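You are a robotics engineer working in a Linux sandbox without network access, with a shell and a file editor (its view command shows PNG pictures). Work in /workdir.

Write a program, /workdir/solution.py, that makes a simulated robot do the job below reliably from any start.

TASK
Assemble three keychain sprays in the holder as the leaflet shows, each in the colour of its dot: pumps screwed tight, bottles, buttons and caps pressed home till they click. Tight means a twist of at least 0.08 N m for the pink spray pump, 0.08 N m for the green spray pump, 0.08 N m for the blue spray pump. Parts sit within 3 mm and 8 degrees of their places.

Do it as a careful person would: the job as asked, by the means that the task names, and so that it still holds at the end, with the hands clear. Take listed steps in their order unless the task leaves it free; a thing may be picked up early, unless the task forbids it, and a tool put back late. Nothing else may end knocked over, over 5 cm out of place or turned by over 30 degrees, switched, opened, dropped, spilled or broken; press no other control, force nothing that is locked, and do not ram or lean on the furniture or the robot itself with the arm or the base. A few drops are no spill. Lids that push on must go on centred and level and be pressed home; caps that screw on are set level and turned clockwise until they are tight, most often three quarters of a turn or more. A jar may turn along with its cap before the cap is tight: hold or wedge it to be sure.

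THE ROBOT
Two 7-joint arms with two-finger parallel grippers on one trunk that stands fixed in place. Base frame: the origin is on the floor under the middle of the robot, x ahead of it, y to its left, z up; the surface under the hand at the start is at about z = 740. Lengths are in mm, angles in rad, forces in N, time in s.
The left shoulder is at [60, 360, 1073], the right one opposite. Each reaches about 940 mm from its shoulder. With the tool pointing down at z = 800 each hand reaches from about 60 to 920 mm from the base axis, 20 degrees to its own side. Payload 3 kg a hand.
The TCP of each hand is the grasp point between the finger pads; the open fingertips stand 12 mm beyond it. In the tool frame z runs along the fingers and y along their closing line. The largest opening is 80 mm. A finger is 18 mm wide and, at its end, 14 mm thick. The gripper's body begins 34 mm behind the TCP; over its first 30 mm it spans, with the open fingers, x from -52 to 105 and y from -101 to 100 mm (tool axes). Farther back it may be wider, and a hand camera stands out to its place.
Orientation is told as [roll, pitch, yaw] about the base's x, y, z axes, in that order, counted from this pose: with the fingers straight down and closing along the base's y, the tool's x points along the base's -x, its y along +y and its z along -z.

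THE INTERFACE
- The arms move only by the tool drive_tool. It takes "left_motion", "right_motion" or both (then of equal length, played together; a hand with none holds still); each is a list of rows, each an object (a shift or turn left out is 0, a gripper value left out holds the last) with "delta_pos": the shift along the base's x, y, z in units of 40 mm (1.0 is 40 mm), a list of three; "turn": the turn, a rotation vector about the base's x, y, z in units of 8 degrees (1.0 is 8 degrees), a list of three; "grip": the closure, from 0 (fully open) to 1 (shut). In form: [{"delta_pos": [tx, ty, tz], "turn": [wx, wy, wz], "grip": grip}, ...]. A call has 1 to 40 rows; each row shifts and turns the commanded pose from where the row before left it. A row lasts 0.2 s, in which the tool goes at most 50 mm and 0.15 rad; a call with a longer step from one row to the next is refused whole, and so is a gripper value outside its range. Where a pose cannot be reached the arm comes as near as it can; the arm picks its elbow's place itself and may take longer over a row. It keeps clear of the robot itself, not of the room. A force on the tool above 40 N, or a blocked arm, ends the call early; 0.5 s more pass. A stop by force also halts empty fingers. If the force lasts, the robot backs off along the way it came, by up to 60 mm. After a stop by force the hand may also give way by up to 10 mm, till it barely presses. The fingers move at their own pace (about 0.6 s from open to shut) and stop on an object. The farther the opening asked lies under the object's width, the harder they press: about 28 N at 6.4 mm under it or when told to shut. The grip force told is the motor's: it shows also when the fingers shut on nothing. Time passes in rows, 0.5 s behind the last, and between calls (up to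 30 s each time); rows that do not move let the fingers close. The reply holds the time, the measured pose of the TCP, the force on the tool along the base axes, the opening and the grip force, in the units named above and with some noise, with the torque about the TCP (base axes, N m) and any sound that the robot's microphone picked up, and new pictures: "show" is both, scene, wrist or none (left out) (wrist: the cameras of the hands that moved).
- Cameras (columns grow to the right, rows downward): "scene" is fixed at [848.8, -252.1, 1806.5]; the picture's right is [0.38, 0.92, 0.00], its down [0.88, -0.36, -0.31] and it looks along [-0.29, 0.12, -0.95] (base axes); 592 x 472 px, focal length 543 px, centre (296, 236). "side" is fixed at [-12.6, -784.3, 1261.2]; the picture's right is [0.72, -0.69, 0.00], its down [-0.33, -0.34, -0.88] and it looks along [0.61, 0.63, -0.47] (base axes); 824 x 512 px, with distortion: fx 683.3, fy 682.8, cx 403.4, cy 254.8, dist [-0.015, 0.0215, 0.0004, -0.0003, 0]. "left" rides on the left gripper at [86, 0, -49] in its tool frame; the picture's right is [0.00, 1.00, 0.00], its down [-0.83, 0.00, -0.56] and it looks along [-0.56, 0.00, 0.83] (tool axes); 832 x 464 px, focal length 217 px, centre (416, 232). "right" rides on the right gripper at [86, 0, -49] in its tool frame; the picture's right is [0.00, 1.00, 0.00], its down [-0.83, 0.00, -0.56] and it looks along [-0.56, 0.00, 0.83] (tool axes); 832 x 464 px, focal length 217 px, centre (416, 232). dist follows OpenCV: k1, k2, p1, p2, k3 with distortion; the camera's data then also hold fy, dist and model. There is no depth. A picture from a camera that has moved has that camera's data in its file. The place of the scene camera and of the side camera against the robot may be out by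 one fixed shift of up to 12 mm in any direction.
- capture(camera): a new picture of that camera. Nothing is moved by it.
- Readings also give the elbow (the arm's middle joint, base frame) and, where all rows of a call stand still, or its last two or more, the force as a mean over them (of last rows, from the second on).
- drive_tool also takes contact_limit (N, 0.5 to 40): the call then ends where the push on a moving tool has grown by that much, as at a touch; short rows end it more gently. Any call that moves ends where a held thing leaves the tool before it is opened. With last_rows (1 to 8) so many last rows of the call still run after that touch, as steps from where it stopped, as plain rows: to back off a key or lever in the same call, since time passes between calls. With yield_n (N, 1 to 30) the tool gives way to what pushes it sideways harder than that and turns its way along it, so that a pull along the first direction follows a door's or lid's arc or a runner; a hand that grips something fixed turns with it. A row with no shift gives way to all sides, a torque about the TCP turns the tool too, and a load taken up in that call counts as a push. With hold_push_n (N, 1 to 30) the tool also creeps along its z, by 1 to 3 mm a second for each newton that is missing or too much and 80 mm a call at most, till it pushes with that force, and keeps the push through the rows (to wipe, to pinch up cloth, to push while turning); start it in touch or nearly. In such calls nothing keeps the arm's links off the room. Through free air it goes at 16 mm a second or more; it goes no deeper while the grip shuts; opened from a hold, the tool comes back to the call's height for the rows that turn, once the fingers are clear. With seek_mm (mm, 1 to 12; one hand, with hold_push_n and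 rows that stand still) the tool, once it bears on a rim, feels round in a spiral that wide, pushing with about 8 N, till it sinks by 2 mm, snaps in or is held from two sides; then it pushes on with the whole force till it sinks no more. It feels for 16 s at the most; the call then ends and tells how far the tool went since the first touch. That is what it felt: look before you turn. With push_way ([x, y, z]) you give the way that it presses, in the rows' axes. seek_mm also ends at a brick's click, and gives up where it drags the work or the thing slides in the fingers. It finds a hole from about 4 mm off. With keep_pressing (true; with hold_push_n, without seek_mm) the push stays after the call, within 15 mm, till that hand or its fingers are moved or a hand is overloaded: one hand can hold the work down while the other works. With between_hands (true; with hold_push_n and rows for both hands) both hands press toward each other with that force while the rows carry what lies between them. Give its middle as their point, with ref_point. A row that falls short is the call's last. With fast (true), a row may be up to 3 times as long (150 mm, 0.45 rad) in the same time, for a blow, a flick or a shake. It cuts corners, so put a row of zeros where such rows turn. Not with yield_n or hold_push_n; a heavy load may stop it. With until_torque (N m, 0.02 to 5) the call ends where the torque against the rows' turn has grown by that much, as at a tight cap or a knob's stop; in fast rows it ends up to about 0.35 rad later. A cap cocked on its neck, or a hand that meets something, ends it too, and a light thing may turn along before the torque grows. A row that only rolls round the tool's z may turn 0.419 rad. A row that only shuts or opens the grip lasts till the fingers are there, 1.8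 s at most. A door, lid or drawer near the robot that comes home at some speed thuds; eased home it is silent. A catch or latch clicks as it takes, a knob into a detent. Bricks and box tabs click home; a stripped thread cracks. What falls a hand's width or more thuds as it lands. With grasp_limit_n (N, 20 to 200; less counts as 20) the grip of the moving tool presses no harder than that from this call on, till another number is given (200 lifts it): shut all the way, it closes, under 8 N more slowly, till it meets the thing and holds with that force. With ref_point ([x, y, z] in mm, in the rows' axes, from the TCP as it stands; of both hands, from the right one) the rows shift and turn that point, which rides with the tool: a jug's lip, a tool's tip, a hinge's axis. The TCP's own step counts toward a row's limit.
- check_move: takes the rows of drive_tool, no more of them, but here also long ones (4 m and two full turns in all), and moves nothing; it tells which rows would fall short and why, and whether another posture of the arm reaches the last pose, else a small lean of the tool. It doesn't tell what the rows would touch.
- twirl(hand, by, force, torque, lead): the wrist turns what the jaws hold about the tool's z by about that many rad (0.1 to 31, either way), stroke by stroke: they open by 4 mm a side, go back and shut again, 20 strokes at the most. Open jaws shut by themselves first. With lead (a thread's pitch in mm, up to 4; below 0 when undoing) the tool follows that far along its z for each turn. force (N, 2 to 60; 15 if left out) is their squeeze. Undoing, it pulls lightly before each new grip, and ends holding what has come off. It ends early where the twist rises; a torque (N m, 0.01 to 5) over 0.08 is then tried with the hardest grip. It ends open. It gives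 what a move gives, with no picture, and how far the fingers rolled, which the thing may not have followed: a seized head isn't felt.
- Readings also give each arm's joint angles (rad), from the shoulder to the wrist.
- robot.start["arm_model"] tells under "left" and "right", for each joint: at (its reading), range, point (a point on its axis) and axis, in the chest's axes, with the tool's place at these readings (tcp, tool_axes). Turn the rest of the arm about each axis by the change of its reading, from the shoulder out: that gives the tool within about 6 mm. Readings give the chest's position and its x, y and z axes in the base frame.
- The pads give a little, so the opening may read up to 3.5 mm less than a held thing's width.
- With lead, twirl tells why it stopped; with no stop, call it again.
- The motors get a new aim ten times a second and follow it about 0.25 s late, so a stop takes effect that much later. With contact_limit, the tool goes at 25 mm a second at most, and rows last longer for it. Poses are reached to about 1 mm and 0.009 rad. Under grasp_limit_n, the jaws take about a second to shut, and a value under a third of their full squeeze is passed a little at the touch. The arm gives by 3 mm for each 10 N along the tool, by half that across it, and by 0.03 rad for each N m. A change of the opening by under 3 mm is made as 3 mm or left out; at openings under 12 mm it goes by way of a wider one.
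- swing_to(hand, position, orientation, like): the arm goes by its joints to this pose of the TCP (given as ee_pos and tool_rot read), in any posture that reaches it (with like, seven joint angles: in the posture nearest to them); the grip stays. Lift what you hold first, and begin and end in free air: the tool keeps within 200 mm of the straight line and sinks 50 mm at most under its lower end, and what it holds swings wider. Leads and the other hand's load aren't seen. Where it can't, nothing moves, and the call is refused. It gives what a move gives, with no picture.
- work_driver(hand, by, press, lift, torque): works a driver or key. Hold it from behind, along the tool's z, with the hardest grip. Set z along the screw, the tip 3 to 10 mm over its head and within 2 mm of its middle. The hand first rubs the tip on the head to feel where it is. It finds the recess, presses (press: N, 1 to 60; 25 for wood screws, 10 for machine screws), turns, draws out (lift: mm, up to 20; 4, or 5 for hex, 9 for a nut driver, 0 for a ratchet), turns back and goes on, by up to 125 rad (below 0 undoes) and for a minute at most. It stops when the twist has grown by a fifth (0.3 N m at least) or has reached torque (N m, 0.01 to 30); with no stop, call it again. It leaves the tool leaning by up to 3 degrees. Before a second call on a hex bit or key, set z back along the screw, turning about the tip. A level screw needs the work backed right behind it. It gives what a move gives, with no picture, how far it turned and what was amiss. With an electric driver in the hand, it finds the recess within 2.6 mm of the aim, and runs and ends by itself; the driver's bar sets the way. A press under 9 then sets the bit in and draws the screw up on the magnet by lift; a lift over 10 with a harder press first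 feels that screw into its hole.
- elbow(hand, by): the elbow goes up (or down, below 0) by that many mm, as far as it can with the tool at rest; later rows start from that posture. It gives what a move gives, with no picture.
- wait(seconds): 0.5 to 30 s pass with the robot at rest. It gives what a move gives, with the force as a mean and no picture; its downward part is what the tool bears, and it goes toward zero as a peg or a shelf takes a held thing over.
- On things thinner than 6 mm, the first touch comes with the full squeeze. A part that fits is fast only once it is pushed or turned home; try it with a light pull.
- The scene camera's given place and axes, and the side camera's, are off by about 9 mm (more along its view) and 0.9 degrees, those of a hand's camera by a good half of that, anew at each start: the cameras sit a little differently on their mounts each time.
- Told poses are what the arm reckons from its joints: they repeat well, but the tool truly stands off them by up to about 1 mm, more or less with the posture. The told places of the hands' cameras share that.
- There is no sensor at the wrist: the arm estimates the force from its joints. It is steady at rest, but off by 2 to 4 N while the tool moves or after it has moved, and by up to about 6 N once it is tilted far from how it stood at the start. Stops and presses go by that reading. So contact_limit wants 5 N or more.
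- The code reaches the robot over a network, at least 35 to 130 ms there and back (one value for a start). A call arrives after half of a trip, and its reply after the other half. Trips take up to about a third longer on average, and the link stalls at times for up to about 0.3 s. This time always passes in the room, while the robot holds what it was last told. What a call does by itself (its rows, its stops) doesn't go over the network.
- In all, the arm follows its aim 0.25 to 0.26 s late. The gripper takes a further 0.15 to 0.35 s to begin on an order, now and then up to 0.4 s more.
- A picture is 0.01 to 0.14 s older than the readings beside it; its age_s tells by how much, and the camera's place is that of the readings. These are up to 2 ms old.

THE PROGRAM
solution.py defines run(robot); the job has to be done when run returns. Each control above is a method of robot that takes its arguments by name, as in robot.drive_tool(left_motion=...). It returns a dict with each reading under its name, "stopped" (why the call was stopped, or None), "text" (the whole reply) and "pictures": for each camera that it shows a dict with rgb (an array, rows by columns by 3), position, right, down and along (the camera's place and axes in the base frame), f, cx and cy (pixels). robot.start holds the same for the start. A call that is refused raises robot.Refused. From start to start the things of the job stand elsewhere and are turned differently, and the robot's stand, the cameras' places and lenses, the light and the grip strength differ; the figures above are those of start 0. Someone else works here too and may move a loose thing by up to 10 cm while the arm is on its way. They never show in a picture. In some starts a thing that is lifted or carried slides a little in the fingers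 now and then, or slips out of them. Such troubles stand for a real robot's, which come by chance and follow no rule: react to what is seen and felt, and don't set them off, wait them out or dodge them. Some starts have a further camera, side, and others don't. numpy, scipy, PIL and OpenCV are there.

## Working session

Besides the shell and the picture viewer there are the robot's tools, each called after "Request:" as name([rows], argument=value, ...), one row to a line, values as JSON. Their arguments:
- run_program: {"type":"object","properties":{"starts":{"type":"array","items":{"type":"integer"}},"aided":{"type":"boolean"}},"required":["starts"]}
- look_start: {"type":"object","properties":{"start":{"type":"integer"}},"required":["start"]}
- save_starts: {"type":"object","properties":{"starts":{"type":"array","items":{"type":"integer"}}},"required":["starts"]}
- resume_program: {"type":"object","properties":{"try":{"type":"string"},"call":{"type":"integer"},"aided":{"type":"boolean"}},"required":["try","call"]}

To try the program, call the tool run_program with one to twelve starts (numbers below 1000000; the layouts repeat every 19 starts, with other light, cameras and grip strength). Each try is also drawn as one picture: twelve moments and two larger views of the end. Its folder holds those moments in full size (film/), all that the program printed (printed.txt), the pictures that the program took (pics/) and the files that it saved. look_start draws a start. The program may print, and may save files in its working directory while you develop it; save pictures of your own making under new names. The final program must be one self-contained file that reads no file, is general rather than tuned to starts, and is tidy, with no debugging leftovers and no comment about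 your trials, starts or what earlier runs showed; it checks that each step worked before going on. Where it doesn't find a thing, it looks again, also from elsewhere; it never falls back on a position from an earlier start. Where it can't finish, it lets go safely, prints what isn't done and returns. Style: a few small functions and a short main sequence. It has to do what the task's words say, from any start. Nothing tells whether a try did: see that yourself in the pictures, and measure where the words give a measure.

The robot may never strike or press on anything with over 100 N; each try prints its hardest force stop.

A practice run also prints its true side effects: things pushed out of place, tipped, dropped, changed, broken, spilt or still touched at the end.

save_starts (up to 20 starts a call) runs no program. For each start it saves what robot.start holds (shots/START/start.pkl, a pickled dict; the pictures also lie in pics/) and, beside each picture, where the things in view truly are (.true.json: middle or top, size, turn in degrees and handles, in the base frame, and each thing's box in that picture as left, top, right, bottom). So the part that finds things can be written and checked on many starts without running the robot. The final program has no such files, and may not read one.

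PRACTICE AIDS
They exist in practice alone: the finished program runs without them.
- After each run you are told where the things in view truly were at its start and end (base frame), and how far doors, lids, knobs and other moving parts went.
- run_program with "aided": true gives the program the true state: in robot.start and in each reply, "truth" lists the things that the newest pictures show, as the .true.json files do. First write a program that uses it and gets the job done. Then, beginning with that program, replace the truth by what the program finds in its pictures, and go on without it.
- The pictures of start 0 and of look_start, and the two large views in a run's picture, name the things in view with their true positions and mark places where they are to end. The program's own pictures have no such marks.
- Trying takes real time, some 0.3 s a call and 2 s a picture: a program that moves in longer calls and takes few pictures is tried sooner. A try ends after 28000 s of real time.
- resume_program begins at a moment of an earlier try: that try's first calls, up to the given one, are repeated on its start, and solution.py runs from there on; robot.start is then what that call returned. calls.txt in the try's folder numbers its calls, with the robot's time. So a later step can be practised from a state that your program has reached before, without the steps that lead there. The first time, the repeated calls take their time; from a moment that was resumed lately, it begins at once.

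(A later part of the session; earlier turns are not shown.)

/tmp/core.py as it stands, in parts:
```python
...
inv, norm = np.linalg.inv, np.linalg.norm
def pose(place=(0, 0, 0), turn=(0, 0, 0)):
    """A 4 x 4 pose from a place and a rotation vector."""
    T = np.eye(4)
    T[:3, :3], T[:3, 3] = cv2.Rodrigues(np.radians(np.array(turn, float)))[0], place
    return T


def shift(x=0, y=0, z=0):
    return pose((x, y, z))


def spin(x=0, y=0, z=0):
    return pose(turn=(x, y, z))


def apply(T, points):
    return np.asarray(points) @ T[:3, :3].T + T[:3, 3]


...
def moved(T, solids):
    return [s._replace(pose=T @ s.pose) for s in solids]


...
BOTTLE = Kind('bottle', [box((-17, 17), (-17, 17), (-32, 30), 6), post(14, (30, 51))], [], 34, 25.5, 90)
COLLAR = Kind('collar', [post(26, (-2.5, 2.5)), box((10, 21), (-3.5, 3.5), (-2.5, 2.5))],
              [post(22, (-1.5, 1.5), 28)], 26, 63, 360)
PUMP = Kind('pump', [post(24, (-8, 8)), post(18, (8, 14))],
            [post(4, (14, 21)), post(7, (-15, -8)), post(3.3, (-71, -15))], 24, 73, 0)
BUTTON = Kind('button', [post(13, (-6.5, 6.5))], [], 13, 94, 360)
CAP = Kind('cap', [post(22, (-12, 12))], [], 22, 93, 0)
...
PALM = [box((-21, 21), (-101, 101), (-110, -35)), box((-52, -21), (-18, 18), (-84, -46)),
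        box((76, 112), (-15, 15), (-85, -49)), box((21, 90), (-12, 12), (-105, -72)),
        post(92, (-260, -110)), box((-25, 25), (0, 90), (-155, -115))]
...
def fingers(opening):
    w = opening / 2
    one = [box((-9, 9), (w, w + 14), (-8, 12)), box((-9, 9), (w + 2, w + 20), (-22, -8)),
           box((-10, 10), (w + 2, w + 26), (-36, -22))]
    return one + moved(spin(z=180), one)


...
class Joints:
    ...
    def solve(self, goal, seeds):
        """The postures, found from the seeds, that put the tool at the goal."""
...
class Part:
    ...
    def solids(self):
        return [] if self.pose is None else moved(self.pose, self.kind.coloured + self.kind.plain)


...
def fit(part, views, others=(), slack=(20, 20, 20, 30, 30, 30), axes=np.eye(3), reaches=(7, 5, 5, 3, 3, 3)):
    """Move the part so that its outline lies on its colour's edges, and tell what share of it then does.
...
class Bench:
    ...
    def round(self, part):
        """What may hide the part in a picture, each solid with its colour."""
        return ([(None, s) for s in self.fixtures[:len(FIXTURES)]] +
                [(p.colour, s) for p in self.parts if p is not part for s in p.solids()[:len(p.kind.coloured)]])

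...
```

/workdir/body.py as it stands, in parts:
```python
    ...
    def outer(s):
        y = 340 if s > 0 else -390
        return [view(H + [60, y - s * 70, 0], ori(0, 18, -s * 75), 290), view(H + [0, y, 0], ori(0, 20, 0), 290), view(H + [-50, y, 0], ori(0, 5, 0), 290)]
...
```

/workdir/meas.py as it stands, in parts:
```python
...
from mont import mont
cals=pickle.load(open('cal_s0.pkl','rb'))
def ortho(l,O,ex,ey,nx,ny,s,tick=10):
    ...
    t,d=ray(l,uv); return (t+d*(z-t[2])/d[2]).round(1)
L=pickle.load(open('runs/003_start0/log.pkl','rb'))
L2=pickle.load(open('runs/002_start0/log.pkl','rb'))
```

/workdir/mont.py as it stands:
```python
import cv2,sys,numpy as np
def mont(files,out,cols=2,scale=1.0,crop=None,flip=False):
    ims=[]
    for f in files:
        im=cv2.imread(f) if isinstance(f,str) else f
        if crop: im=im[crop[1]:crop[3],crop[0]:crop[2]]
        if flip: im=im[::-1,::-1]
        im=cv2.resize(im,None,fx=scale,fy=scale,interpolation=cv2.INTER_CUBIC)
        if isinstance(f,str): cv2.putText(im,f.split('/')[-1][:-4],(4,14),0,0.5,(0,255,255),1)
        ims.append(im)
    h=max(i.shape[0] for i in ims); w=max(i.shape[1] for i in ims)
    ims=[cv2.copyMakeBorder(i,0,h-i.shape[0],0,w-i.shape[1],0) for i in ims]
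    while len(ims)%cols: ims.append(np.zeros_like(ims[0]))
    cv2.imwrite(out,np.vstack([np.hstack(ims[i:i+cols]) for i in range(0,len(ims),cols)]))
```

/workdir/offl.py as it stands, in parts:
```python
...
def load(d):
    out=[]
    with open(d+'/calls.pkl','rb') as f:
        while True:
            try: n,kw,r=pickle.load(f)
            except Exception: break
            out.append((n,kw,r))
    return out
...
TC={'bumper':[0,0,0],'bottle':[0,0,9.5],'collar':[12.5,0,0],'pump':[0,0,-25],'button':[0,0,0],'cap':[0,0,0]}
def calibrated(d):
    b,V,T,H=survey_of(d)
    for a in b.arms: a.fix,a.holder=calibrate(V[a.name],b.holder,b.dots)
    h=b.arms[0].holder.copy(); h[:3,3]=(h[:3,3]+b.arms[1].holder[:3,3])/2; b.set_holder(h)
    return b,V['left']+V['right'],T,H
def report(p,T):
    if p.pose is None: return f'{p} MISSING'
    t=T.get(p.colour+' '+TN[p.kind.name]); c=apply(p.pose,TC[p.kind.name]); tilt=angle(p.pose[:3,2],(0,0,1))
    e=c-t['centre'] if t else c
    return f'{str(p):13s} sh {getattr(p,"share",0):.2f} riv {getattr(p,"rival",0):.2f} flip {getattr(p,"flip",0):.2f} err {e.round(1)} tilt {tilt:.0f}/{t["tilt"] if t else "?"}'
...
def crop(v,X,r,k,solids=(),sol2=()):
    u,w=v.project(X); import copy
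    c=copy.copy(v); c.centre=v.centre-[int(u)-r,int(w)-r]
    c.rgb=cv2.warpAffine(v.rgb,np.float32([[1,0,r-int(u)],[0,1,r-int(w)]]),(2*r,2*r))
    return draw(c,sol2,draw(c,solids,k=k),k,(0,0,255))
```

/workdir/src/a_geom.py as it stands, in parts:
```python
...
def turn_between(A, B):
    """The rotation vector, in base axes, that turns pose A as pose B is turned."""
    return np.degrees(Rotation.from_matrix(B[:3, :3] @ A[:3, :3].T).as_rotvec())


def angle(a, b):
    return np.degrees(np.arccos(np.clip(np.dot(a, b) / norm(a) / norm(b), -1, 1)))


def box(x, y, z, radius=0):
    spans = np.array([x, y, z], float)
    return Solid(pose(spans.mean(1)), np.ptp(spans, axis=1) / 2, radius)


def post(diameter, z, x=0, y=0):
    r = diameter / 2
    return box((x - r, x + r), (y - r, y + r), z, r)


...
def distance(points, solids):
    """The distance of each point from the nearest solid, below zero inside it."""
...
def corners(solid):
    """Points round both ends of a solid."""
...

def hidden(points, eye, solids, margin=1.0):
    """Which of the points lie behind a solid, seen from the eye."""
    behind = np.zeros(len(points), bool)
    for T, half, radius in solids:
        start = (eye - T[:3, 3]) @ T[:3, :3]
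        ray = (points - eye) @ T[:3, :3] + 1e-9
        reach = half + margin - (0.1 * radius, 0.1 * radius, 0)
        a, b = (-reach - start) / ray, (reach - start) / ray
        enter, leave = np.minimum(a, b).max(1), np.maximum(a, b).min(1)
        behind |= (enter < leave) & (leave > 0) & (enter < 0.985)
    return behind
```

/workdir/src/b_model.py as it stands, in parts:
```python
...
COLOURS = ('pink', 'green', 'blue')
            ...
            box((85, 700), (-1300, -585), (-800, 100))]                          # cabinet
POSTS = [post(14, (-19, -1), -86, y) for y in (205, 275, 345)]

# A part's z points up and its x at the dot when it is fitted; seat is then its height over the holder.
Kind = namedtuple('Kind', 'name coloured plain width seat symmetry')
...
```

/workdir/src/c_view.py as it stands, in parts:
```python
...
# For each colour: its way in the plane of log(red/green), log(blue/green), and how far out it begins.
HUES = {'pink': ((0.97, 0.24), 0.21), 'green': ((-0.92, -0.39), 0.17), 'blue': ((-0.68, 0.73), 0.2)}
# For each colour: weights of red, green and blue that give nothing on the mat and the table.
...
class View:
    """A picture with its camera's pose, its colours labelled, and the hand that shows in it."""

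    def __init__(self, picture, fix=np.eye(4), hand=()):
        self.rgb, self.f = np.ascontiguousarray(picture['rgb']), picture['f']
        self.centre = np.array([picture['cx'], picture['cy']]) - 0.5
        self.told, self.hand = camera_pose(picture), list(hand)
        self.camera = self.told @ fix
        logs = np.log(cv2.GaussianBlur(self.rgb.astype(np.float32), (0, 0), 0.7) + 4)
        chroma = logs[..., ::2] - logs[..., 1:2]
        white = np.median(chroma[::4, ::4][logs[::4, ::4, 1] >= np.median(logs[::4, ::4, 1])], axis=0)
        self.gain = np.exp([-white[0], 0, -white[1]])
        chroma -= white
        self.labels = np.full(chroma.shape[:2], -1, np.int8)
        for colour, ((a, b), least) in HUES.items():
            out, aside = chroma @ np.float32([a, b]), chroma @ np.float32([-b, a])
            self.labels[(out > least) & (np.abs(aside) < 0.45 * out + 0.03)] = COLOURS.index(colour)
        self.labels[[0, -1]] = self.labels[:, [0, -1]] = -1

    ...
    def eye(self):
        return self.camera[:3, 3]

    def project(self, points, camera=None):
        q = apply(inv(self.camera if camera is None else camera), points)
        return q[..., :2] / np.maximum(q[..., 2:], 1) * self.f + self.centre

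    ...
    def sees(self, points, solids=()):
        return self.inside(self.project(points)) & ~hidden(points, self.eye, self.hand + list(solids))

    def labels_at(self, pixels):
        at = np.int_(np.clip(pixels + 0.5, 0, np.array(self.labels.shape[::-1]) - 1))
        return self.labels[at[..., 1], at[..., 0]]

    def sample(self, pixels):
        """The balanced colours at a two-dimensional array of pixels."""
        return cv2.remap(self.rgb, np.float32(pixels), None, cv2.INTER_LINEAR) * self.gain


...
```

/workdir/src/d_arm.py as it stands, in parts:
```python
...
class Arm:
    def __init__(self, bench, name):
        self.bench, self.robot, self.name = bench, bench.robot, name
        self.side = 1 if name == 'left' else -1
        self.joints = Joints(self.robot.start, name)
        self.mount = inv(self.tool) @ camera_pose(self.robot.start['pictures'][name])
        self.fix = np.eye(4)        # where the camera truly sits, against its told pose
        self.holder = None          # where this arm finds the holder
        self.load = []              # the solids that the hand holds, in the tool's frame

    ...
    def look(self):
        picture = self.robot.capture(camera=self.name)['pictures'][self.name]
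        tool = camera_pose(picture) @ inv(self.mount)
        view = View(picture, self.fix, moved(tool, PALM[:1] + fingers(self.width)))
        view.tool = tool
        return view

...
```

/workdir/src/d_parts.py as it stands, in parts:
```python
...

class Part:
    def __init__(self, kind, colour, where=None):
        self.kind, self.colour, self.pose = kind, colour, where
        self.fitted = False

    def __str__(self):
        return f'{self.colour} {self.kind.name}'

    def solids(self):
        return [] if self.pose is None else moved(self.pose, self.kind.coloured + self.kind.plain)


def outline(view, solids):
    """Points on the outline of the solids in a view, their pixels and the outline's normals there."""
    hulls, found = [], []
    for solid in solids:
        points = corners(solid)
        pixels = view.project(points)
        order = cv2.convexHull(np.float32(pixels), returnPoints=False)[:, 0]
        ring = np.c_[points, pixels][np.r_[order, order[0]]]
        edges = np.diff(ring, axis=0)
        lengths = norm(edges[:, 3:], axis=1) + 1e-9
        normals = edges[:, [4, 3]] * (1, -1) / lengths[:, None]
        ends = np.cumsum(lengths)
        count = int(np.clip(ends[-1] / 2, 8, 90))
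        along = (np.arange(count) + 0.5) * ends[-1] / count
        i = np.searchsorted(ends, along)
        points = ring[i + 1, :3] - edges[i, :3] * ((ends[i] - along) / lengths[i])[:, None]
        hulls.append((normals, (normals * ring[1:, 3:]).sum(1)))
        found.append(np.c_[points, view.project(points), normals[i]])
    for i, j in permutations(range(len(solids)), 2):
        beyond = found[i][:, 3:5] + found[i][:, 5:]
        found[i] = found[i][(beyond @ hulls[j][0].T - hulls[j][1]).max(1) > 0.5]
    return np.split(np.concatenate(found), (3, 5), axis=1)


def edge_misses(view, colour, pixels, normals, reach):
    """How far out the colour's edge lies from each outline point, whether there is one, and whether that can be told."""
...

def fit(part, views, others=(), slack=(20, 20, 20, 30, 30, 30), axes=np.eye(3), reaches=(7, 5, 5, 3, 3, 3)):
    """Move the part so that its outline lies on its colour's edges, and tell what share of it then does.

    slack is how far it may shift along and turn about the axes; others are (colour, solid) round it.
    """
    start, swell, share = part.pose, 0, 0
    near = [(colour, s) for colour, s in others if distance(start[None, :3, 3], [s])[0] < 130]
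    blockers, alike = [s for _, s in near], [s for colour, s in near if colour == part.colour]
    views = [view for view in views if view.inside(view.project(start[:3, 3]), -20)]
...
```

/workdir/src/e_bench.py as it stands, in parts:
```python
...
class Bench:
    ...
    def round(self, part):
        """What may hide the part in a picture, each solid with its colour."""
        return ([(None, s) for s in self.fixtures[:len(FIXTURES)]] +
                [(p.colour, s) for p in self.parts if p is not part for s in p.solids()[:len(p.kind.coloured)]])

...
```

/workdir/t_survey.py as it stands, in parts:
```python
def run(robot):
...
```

```bash
cd /workdir && python - <<'E'
s=open('/workdir/src/c_view.py').read()
s=s.replace("HUES = {'pink': ((0.97, 0.24), 0.21), 'green': ((-0.92, -0.39), 0.17), 'blue': ((-0.68, 0.73), 0.2)}","HUES = {'pink': ((0.97, 0.24), 0.18), 'green': ((-0.88, -0.47), 0.15), 'blue': ((-0.65, 0.76), 0.135)}")
s=s.replace("fix=np.eye(4), hand=()):","fix=np.eye(4), white=None, hand=()):")
s=s.replace("""        white = np.median(chroma[::4, ::4][logs[::4, ::4, 1] >= np.median(logs[::4, ::4, 1])], axis=0)
        self.gain = np.exp([-white[0], 0, -white[1]])
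        chroma -= white
""","""        if white is None:
            white = np.median(chroma[::4, ::4][logs[::4, ::4, 1] >= np.median(logs[::4, ::4, 1])], axis=0)
        self.white, self.gain = white, np.exp([-white[0], 0, -white[1]])
        chroma -= white
""")
open('/workdir/src/c_view.py','w').write(s)
s=open('/workdir/src/d_arm.py').read()
s=s.replace("View(picture, self.fix, moved","View(picture, self.fix, self.white, moved")
s=s.replace("        self.holder = None ","        self.white = None           # the camera's colour cast\n        self.holder = None ")
open('/workdir/src/d_arm.py','w').write(s)
E
cat > t2.py <<'E'
from offl import *
cals=pickle.load(open('cal_s0.pkl','rb'))
L=pickle.load(open('runs/002_start0/log.pkl','rb'))+[l for l in pickle.load(open('runs/003_start0/log.pkl','rb')) if l['tag']!='hand']
V=[]
for l in L:
    c=cals[l['cam']]; v=View(l['pic'],pose(c[:3],np.degrees(c[3:6]))); v.centre+=.5; V.append(v)
b,SV,T,H=calibrated('runs/009_start19')
for v in V: 
    tool=v.told@inv(b.arms[0].mount); v.hand=moved(tool,PALM[:1]+fingers(80))
def P(kind,col,c,yaw,tilt): 
    M=pose(c,(0,0,yaw))@spin(y=tilt); return Part(kind,col,M@shift(*-np.array(TC[kind.name])))
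ims=[]
for p in (P(BOTTLE,'green',(735,175,765),-11,90),P(BOTTLE,'pink',(465,3,764),18,81),P(PUMP,'green',(758,-6,760),114,90),P(CAP,'blue',(512,-112,760),0,0),P(COLLAR,'green',(543,161,762),180,0),P(BUTTON,'pink',(559,-159,754),0,0)):
    vs=sorted([v for v in V if v.sees(p.pose[None,:3,3],b.fixtures[:8])[0]],key=lambda v:norm(v.eye-p.pose[:3,3]))[:6]
    p.share=fit(p,vs,b.round(p),reaches=(9,9,7,7,5,5,3,3,3,3)); print(report(p,T),fit.info)
    for v in vs:
        d=apply(inv(v.camera),p.pose[:3,3])[2]; r=int((58 if p.kind in(BOTTLE,PUMP) else 26)*217/d)
        ims.append(crop(v,p.pose[:3,3],r,150/r,p.solids()))
mont(ims,'v/a.png',cols=6)
E
python t2.py
```

```text
green bottle  sh 0.40 riv 0.00 flip 0.00 err [ 2.9  1.  -2. ] tilt 91/90 (np.float64(-0.7020101325733523), 540)
pink bottle   sh 0.52 riv 0.00 flip 0.00 err [ 0.7  1.6 -1.6] tilt 80/81 (np.float64(-0.6873128660815445), 466)
green pump    sh 0.80 riv 0.00 flip 0.00 err [-0.1  0.2  0.6] tilt 91/90 (np.float64(-0.6102101735123915), 410)
blue cap      sh 0.51 riv 0.00 flip 0.00 err [ 512.2 -113.3  757.7] tilt 2/? (np.float64(-0.6303695762472982), 532)
green collar  sh 0.71 riv 0.00 flip 0.00 err [-0.2  0.9 -1.5] tilt 3/0 (np.float64(-0.3112540907271514), 492)
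pink button   sh 0.77 riv 0.00 flip 0.00 err [ 0.4 -0.5 -1.4] tilt 1/0 (np.float64(-0.16969019667156865), 258)
```

View /workdir/v/a.png

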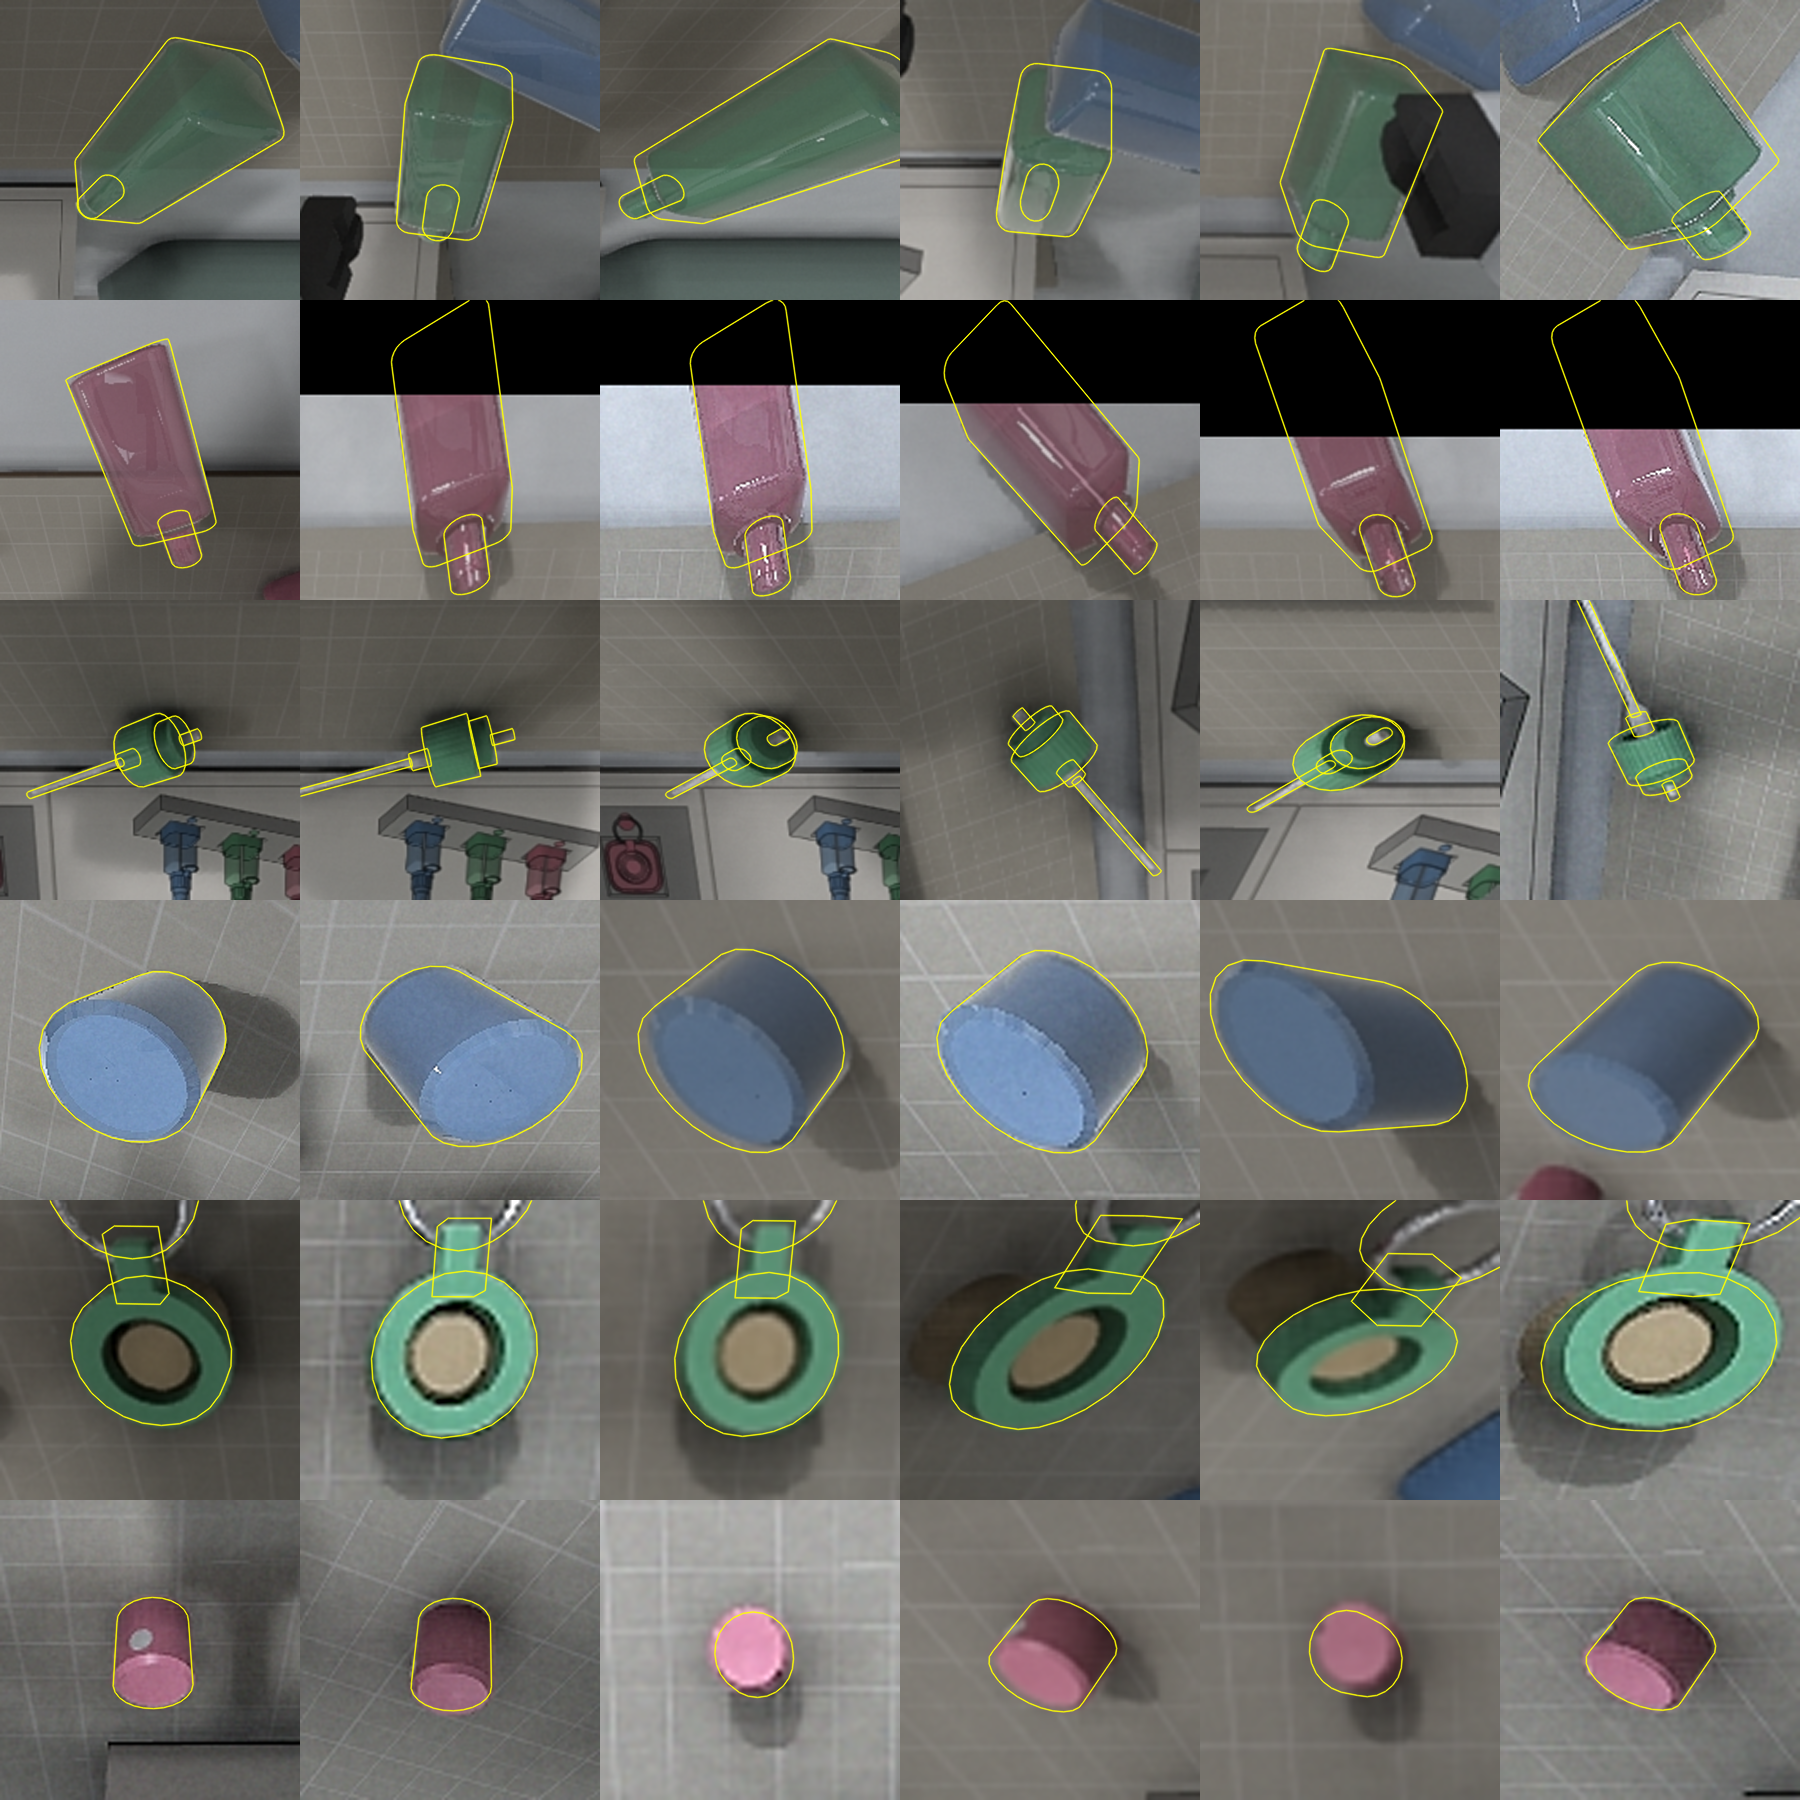

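```bash
cd /workdir && python - <<'E'
s=open('/workdir/src/a_geom.py').read()
a=s.index('def hidden')
s=s[:a]+'''def in_the_way(points, eye, solids, margin=1.0):
    """For each solid and each point, whether the point lies behind the solid, seen from the eye."""
    if not solids:
        return np.zeros((0, len(points)), bool)
    T, half, radius = map(np.array, zip(*solids))
    start = (eye - T[:, None, :3, 3]) @ T[:, :3, :3]
    ray = (points - eye) @ T[:, :3, :3] + 1e-9
    reach = (half + margin - np.outer(radius, (0.1, 0.1, 0)))[:, None] * np.sign(ray)
    enter, leave = ((-reach - start) / ray).max(2), ((reach - start) / ray).min(2)
    return (enter < leave) & (leave > 0) & (enter < 0.985)

'''
open('/workdir/src/a_geom.py','w').write(s)
s=open('/workdir/src/c_view.py').read()
s=s.replace("~hidden(points, self.eye, self.hand + list(solids))","~in_the_way(points, self.eye, self.hand + list(solids)).any(0)")
s=s.replace("""        return cv2.remap(self.rgb, np.float32(pixels), None, cv2.INTER_LINEAR) * self.gain""","""        flat = np.float32(pixels).reshape(-1, *pixels.shape[-2:])
        return cv2.remap(self.rgb, flat, None, cv2.INTER_LINEAR).reshape(*pixels.shape[:-1], 3) * self.gain""")
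s=s.replace("The balanced colours at a two-dimensional array of pixels.","The balanced colours at an array of pixels.")
open('/workdir/src/c_view.py','w').write(s)
s=open('/workdir/src/b_model.py').read()
a=s.index("# A part's z"); b=s.index("PALM = ")
s=s[:a]+'''

def hull(*solids):
    return np.concatenate([corners(solid) for solid in solids])


# A part's z points up and its x at the dot when it is fitted; seat is then its height over the holder.
# shapes are its coloured pieces, as they show in pictures.
Kind = namedtuple('Kind', 'name solids shapes width seat symmetry')
BUMPER = Kind('bumper', [box((-20, 20), (-20, 20), (-11, 11), 9)],
              [hull(box((-20, 20), (-20, 20), (-11, 11), 9))], 40, 2, 90)
BOTTLE = Kind('bottle', [box((-17, 17), (-17, 17), (-32, 30), 6), post(14, (30, 51))],
              [hull(box((-17, 17), (-17, 17), (-32, 24), 6), post(18, (30, 32))), hull(post(14, (30, 51)))], 34, 25.5, 90)
COLLAR = Kind('collar', [post(26, (-2.5, 2.5)), box((10, 21), (-3.5, 3.5), (-2, 2)), post(22, (-1.5, 1.5), 28)],
              [hull(post(26, (-2.5, 2.5))), hull(box((10, 21), (-3, 3), (-1.5, 1.5)))], 26, 63, 360)
PUMP = Kind('pump', [post(24, (-8, 8)), post(18, (8, 14)), post(4, (14, 21)), post(7, (-15, -8)), post(3.3, (-71, -15))],
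            [hull(post(24, (-8, 8))), hull(post(18, (8, 14)))], 24, 73, 0)
BUTTON = Kind('button', [post(13, (-6.5, 6.5))], [hull(post(13, (-6.5, 5.5)), post(11, (5.5, 6.5)))], 13, 94, 360)
CAP = Kind('cap', [post(22, (-12, 12))], [hull(post(22, (-12, 10)), post(18, (10, 12)))], 22, 93, 0)
KINDS = (BUMPER, BOTTLE, COLLAR, PUMP, BUTTON, CAP)

'''+s[b:]
s=s.replace("POSTS = [post(14, (-19, -1), -86, y) for y in (205, 275, 345)]\n\n","POSTS = [post(d, (-19, top), -86, y) for y in (205, 275, 345) for d, top in ((20, -8), (12, -2))]\n")
open('/workdir/src/b_model.py','w').write(s)
s=open('/workdir/src/e_bench.py').read()
s=s.replace("p.solids()[:len(p.kind.coloured)]","p.solids()[:len(p.kind.shapes)]")
open('/workdir/src/e_bench.py','w').write(s)

s=open('/workdir/src/d_parts.py').read()
s=s.replace("self.kind.coloured + self.kind.plain","self.kind.solids")
s=s.replace("def outline(view, solids):","def outline(view, shapes):").replace("outline of the solids","outline of the shapes")
s=s.replace("""    for solid in solids:
        points = corners(solid)
        pixels""","""    for points in shapes:
        pixels""").replace("permutations(range(len(solids)), 2)","permutations(range(len(shapes)), 2)")
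a=s.index("def fit(")
s=s[:a]+'''def best_views(part, views, others):
    """The nearest views of the part, each with the solids that may hide it and those of its colour in line with it."""
    middle, size = part.pose[None, :3, 3], max(norm(shape, axis=1).max() for shape in part.kind.shapes) + 8
    solids, chosen = [s for _, s in others], []
    for view in sorted(views, key=lambda view: norm(view.eye - middle)):
        if view.inside(view.project(middle[0]), 5 - size / 2) and len(chosen) < 6:
            front = in_the_way(middle, view.eye, solids, size)[:, 0]
            line = in_the_way(2 * middle - view.eye, view.eye, solids, size)[:, 0]
            blockers = [s for s, hides in zip(solids, front) if hides]
            if view.sees(apply(part.pose, part.kind.shapes[0][::9]), blockers).mean() > 0.2:
                chosen.append((view, blockers, [s for (colour, s), on in zip(others, line) if on and colour == part.colour]))
    return chosen


def fit(part, views, others=(), slack=(20, 20, 20, 30, 30, 30), axes=np.eye(3), reaches=(7, 5, 3, 3)):
    """Move the part so that its outline lies on its colour's edges, and tell what share of it then does.

    slack is how far it may shift along and turn about the axes; others are (colour, solid) round it.
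    """
    start, stiff, views = part.pose, 1 / np.r_[slack, 0.3], best_views(part, views, others)
    for reach in reaches:
        slopes, misses, good = [np.zeros((0, 7))], [[]], [[]]
        for view, blockers, alike in views:
            points, pixels, normals = outline(view, [apply(part.pose, shape) for shape in part.kind.shapes])
            miss, edge, told = edge_misses(view, part.colour, pixels, normals, reach)
            told &= view.sees(points, blockers) & ~in_the_way(2 * points - view.eye, view.eye, alike).any(0)
            q = apply(inv(view.camera), points)
            slope = np.c_[normals, -(normals * q[:, :2]).sum(1) / q[:, 2]] * view.f / q[:, 2:] @ view.camera[:3, :3].T
            twist = np.radians(np.cross(points - part.pose[:3, 3], slope))
            slopes.append(np.c_[slope @ axes, twist @ axes, np.ones(len(q))][told])
            misses.append(miss[told])
            good.append(edge[told] | (reach > 3.5))
        slopes, misses, good = map(np.concatenate, (slopes, misses, good))
        gone, step = np.r_[(part.pose - start)[:3, 3] @ axes, turn_between(start, part.pose) @ axes, 0], np.zeros(7)
        for _ in range(4):
            weights = 0.5 * good / (1 + ((misses - slopes @ step) / (0.7 if reach < 3.5 else reach / 2)) ** 2)
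            step = np.linalg.solve(slopes.T * weights @ slopes + np.diag(stiff ** 2),
                                   slopes.T @ (weights * misses) - stiff ** 2 * gone)
        part.pose = pose(part.pose[:3, 3] + axes @ step[:3], axes @ step[3:6]) @ shift(*-part.pose[:3, 3]) @ part.pose
    fit.info = round(step[6], 2), len(good)
    return (good * np.exp(-(misses - slopes @ step) ** 2 / 2)).sum() / max(len(good), 25)


def tube_scores(views, middle, axes):
    """For each axis of a pump, how clearly a thin line shows where its tube would then be (0 to 1)."""
    points = middle - np.linspace(18, 66, 9)[:, None] * axes[:, None]
    total, count = np.zeros((2, len(axes)))
    for view, blockers, _ in views:
        across = np.cross(axes, middle - view.eye)
        across *= max(1, norm(middle - view.eye) / view.f) / norm(across, axis=1, keepdims=True)
        strip = points[:, :, None] + np.arange(-5, 6)[:, None] * across[:, None, None]
        grey = np.log(view.sample(view.project(strip)).mean(-1) + 8)
        left, right = grey[..., 3:-3] - grey[..., :-6], grey[..., 3:-3] - grey[..., 6:]
        ridge = np.maximum(np.minimum(left, right), -0.6 * np.maximum(left, right)).max(-1)
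        seen = view.sees(points.reshape(-1, 3), blockers).reshape(ridge.shape)
        total += (np.clip(ridge / 0.12, 0, 1) * seen).sum(1)
        count += seen.sum(1)
    return total / (count + 5)


def pump_guess(part, views, others):
    """The pose, about the part's middle, in which a lying pump's tube shows best, and how clearly."""
    poses = [pose(part.pose[:3, 3], (0, 0, yaw)) @ spin(y=tilt) for yaw in range(0, 360, 4) for tilt in (82, 90, 98)]
    scores = tube_scores(best_views(part, views, others), part.pose[:3, 3], np.array(poses)[:, :3, 2])
    return poses[np.argmax(scores)], scores.max()


def coloured_space(bench, views):
    """For each colour, the points over the table that show it in nearly all views that see them."""
    grid = np.mgrid[-231:225:CELL, -548:540:CELL, -25:34:CELL].reshape(3, -1).T
    points, votes, space = apply(bench.holder, grid), np.zeros((4, len(grid)), np.uint8), {}
    for view in views:
        votes[view.labels_at(view.project(points)), np.arange(len(grid))] += 1
    for number, colour in enumerate(COLOURS):
        some = points[votes[number] >= min(3, len(views))]
        some = some[(distance(some, bench.furniture) > 1) & (distance(some, bench.fixtures[4:7]) > 6)]
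        yes, no = np.zeros((2, len(some)))
        for view in views:
            labels, seen = view.labels_at(view.project(some)), view.sees(some, bench.fixtures[:4])
            yes += seen & (labels == number)
            no += seen & (labels < 0)
        space[colour] = some[(yes >= 2) & (no <= 0.2 * yes)]
    return space


def clumps(points):
    if len(points) == 0:
        return []
    cells = tuple(np.int_((points - points.min(0)) / (1.1 * CELL)).T)
    filled = np.zeros(np.max(cells, axis=1) + 1, bool)
    filled[cells] = True
    numbers = ndimage.label(filled)[0][cells]
    return [points[numbers == n] for n in np.flatnonzero(np.bincount(numbers) >= 8)]


def guesses(kind, clump):
    """The few resting poses in which the kind of part best fills a clump."""
    solids = kind.solids[:len(kind.shapes)]
    volume = sum(2 * s.half[2] * (4 * s.half[0] * s.half[1] - 0.86 * s.radius ** 2) for s in solids) / CELL ** 3
    if not 0.25 < len(clump) / volume < 8:
        return []
    thin = max(1, len(clump) // 300)
    points, ranked = clump[::thin], []
    for tilt in (0, 90):
        tries = []
        for yaw in range(0, 360 if kind is COLLAR else 180 if tilt else 90 if kind.symmetry == 90 else 1, 15):
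            T = pose(points.mean(0), (0, 0, yaw)) @ spin(y=tilt)
            for reach in (8, 4, 1):
                inside = distance(points, moved(T, solids)) < reach
                T[:3, 3] = points[inside].mean(0) if inside.any() else T[:3, 3]
            common = min(inside.sum() * thin, volume)
            tries.append((common / (len(clump) + volume - common), T))
        overlap, T = max(tries, key=lambda entry: entry[0])
        ranked += [(overlap, T)] + [(overlap, T @ spin(x=180))] * (kind is BOTTLE)
    best = max(overlap for overlap, _ in ranked)
    return [T for overlap, T in ranked if overlap > max(0.2, 0.7 * best)][:1 if kind is PUMP else 4]


def trial(kind, colour, guess, views, others):
    """How well a part near a guessed pose explains the views, and its pose then."""
    part, bonus = Part(kind, colour, guess), 0
    if kind is PUMP:
        fit(part, views, others, slack=(20, 20, 20, 1, 1, 1), reaches=(5, 4))
        part.pose, clear = pump_guess(part, views, others)
        bonus = 0.5 * (min(clear, 0.8) - 0.5)
        trial.clear = clear
    return fit(part, views, others, slack=(20, 20, 20) + (2 if kind is PUMP else 10,) * 3) + bonus, part.pose


def search(bench, views):
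    """Give each part that has no pose the clump of its colour which it explains best."""
    for colour, space in coloured_space(bench, views).items():
        kin, tried = [part for part in bench.parts if part.colour == colour], {}
        while True:
            space = space[distance(space, [s for part in kin for s in part.solids()]) > 4]
            options = []
            for part, clump in product([part for part in kin if part.pose is None], clumps(space)):
                key = str(part), clump.tobytes()
                if key not in tried:
                    tried[key] = [trial(part.kind, colour, T, views, bench.round(part)) for T in guesses(part.kind, clump)]
                options += [(share, T, part) for share, T in tried[key]]
            share, T, part = max(options, key=lambda option: option[0], default=(0, None, None))
            if share < 0.4:
                break
            part.pose, part.share = T, share
            part.rival = max([s for s, U, p in options if p is not part and norm(U[:3, 3] - T[:3, 3]) < 12], default=0)
            part.flip = max([s for s, U, p in options if p is part and (angle(U[:3, 2], T[:3, 2]) > 40 or norm(U[:3, 3] - T[:3, 3]) > 12)], default=0)

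'''
s=s.replace("class Part:","CELL = 3.5\n\n\nclass Part:")
open('/workdir/src/d_parts.py','w').write(s)
E
cat > t1.py <<'E'
from offl import *
import cProfile,pstats
b,V,T,H=calibrated('runs/009_start19')
t0=time.time()
cProfile.run('search(b,V)','/tmp/p'); print(time.time()-t0)
for p in b.parts: print(report(p,T))
pstats.Stats('/tmp/p').sort_stats('cumtime').print_stats(14)
E
python t1.py | cut -c1-150 | grep -v '^$'
```

```text
7.605895280838013
pink bumper   sh 0.85 riv 0.38 flip 0.30 err [-0.5 -0.1 -0.3] tilt 2/0
green bumper  sh 0.91 riv 0.31 flip 0.44 err [-0.5  0.7 -0.5] tilt 1/0
blue bumper   sh 0.90 riv 0.31 flip 0.46 err [-0.5  0.4 -0.3] tilt 2/0
pink bottle   sh 0.63 riv 0.00 flip 0.37 err [ 1.   0.8 -2.2] tilt 81/81
green bottle  sh 0.71 riv 0.00 flip 0.62 err [ 0.1 -0.2 -2. ] tilt 91/90
blue bottle   sh 0.68 riv 0.28 flip 0.42 err [-0.2  1.7 -1.7] tilt 91/90
pink collar   sh 0.64 riv 0.00 flip 0.00 err [23.4  1.6  0.1] tilt 3/0
green collar  sh 0.65 riv 0.00 flip 0.24 err [23.2  1.6  0.1] tilt 3/0
blue collar   sh 0.67 riv 0.47 flip 0.31 err [23.5  1.6  0.3] tilt 3/0
pink pump     sh 0.89 riv 0.73 flip 0.51 err [1.1 1.3 0.4] tilt 90/89
green pump    sh 1.02 riv 0.66 flip 0.51 err [ 0.1  0.2 -1.1] tilt 91/90
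blue pump     sh 0.89 riv 0.70 flip 0.54 err [ 0.1  1.6 -1.2] tilt 89/90
pink button   sh 0.91 riv 0.34 flip 0.71 err [-0.5  0.   0.4] tilt 2/0
green button  sh 0.77 riv 0.32 flip 0.62 err [0.1 1.8 0.1] tilt 91/90
blue button   sh 0.94 riv 0.34 flip 0.80 err [ 744.4 -183.7  754.2] tilt 3/?
pink cap      sh 0.85 riv 0.53 flip 0.59 err [-0.   0.5 -0.9] tilt 2/0
green cap     sh 0.77 riv 0.55 flip 0.52 err [ 0.2  0.7 -0.9] tilt 1/0
blue cap      sh 0.67 riv 0.00 flip 0.34 err [ 512.  -113.5  759.7] tilt 5/?
Sun Dec 27 07:57:19 2026    /tmp/p
         2250714 function calls in 7.604 seconds
   Ordered by: cumulative time
   List reduced from 192 to 14 due to restriction <14>
   ncalls  tottime  percall  cumtime  percall filename:lineno(function)
        1    0.000    0.000    7.604    7.604 {built-in method builtins.exec}
        1    0.000    0.000    7.603    7.603 <string>:1(<module>)
        1    0.011    0.011    7.603    7.603 /tmp/core.py:672(search)
      121    0.003    0.000    5.080    0.042 /tmp/core.py:661(trial)
      134    0.323    0.002    4.397    0.033 /tmp/core.py:557(fit)
     4039    0.034    0.000    1.804    0.000 /tmp/core.py:212(sees)
        1    0.111    0.111    1.715    1.715 /tmp/core.py:610(coloured_space)
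     8925    0.692    0.000    1.588    0.000 /tmp/core.py:97(in_the_way)
     2970    0.398    0.000    1.528    0.001 /tmp/core.py:503(outline)
    14782    0.429    0.000    1.124    0.000 /tmp/core.py:201(project)
    76958    1.104    0.000    1.104    0.000 {method 'reduce' of 'numpy.ufunc' objects}
     2970    0.208    0.000    0.704    0.000 /tmp/core.py:526(edge_misses)
      137    0.075    0.001    0.685    0.005 /tmp/core.py:638(guesses)
       13    0.016    0.001    0.680    0.052 /tmp/core.py:603(pump_guess)
```

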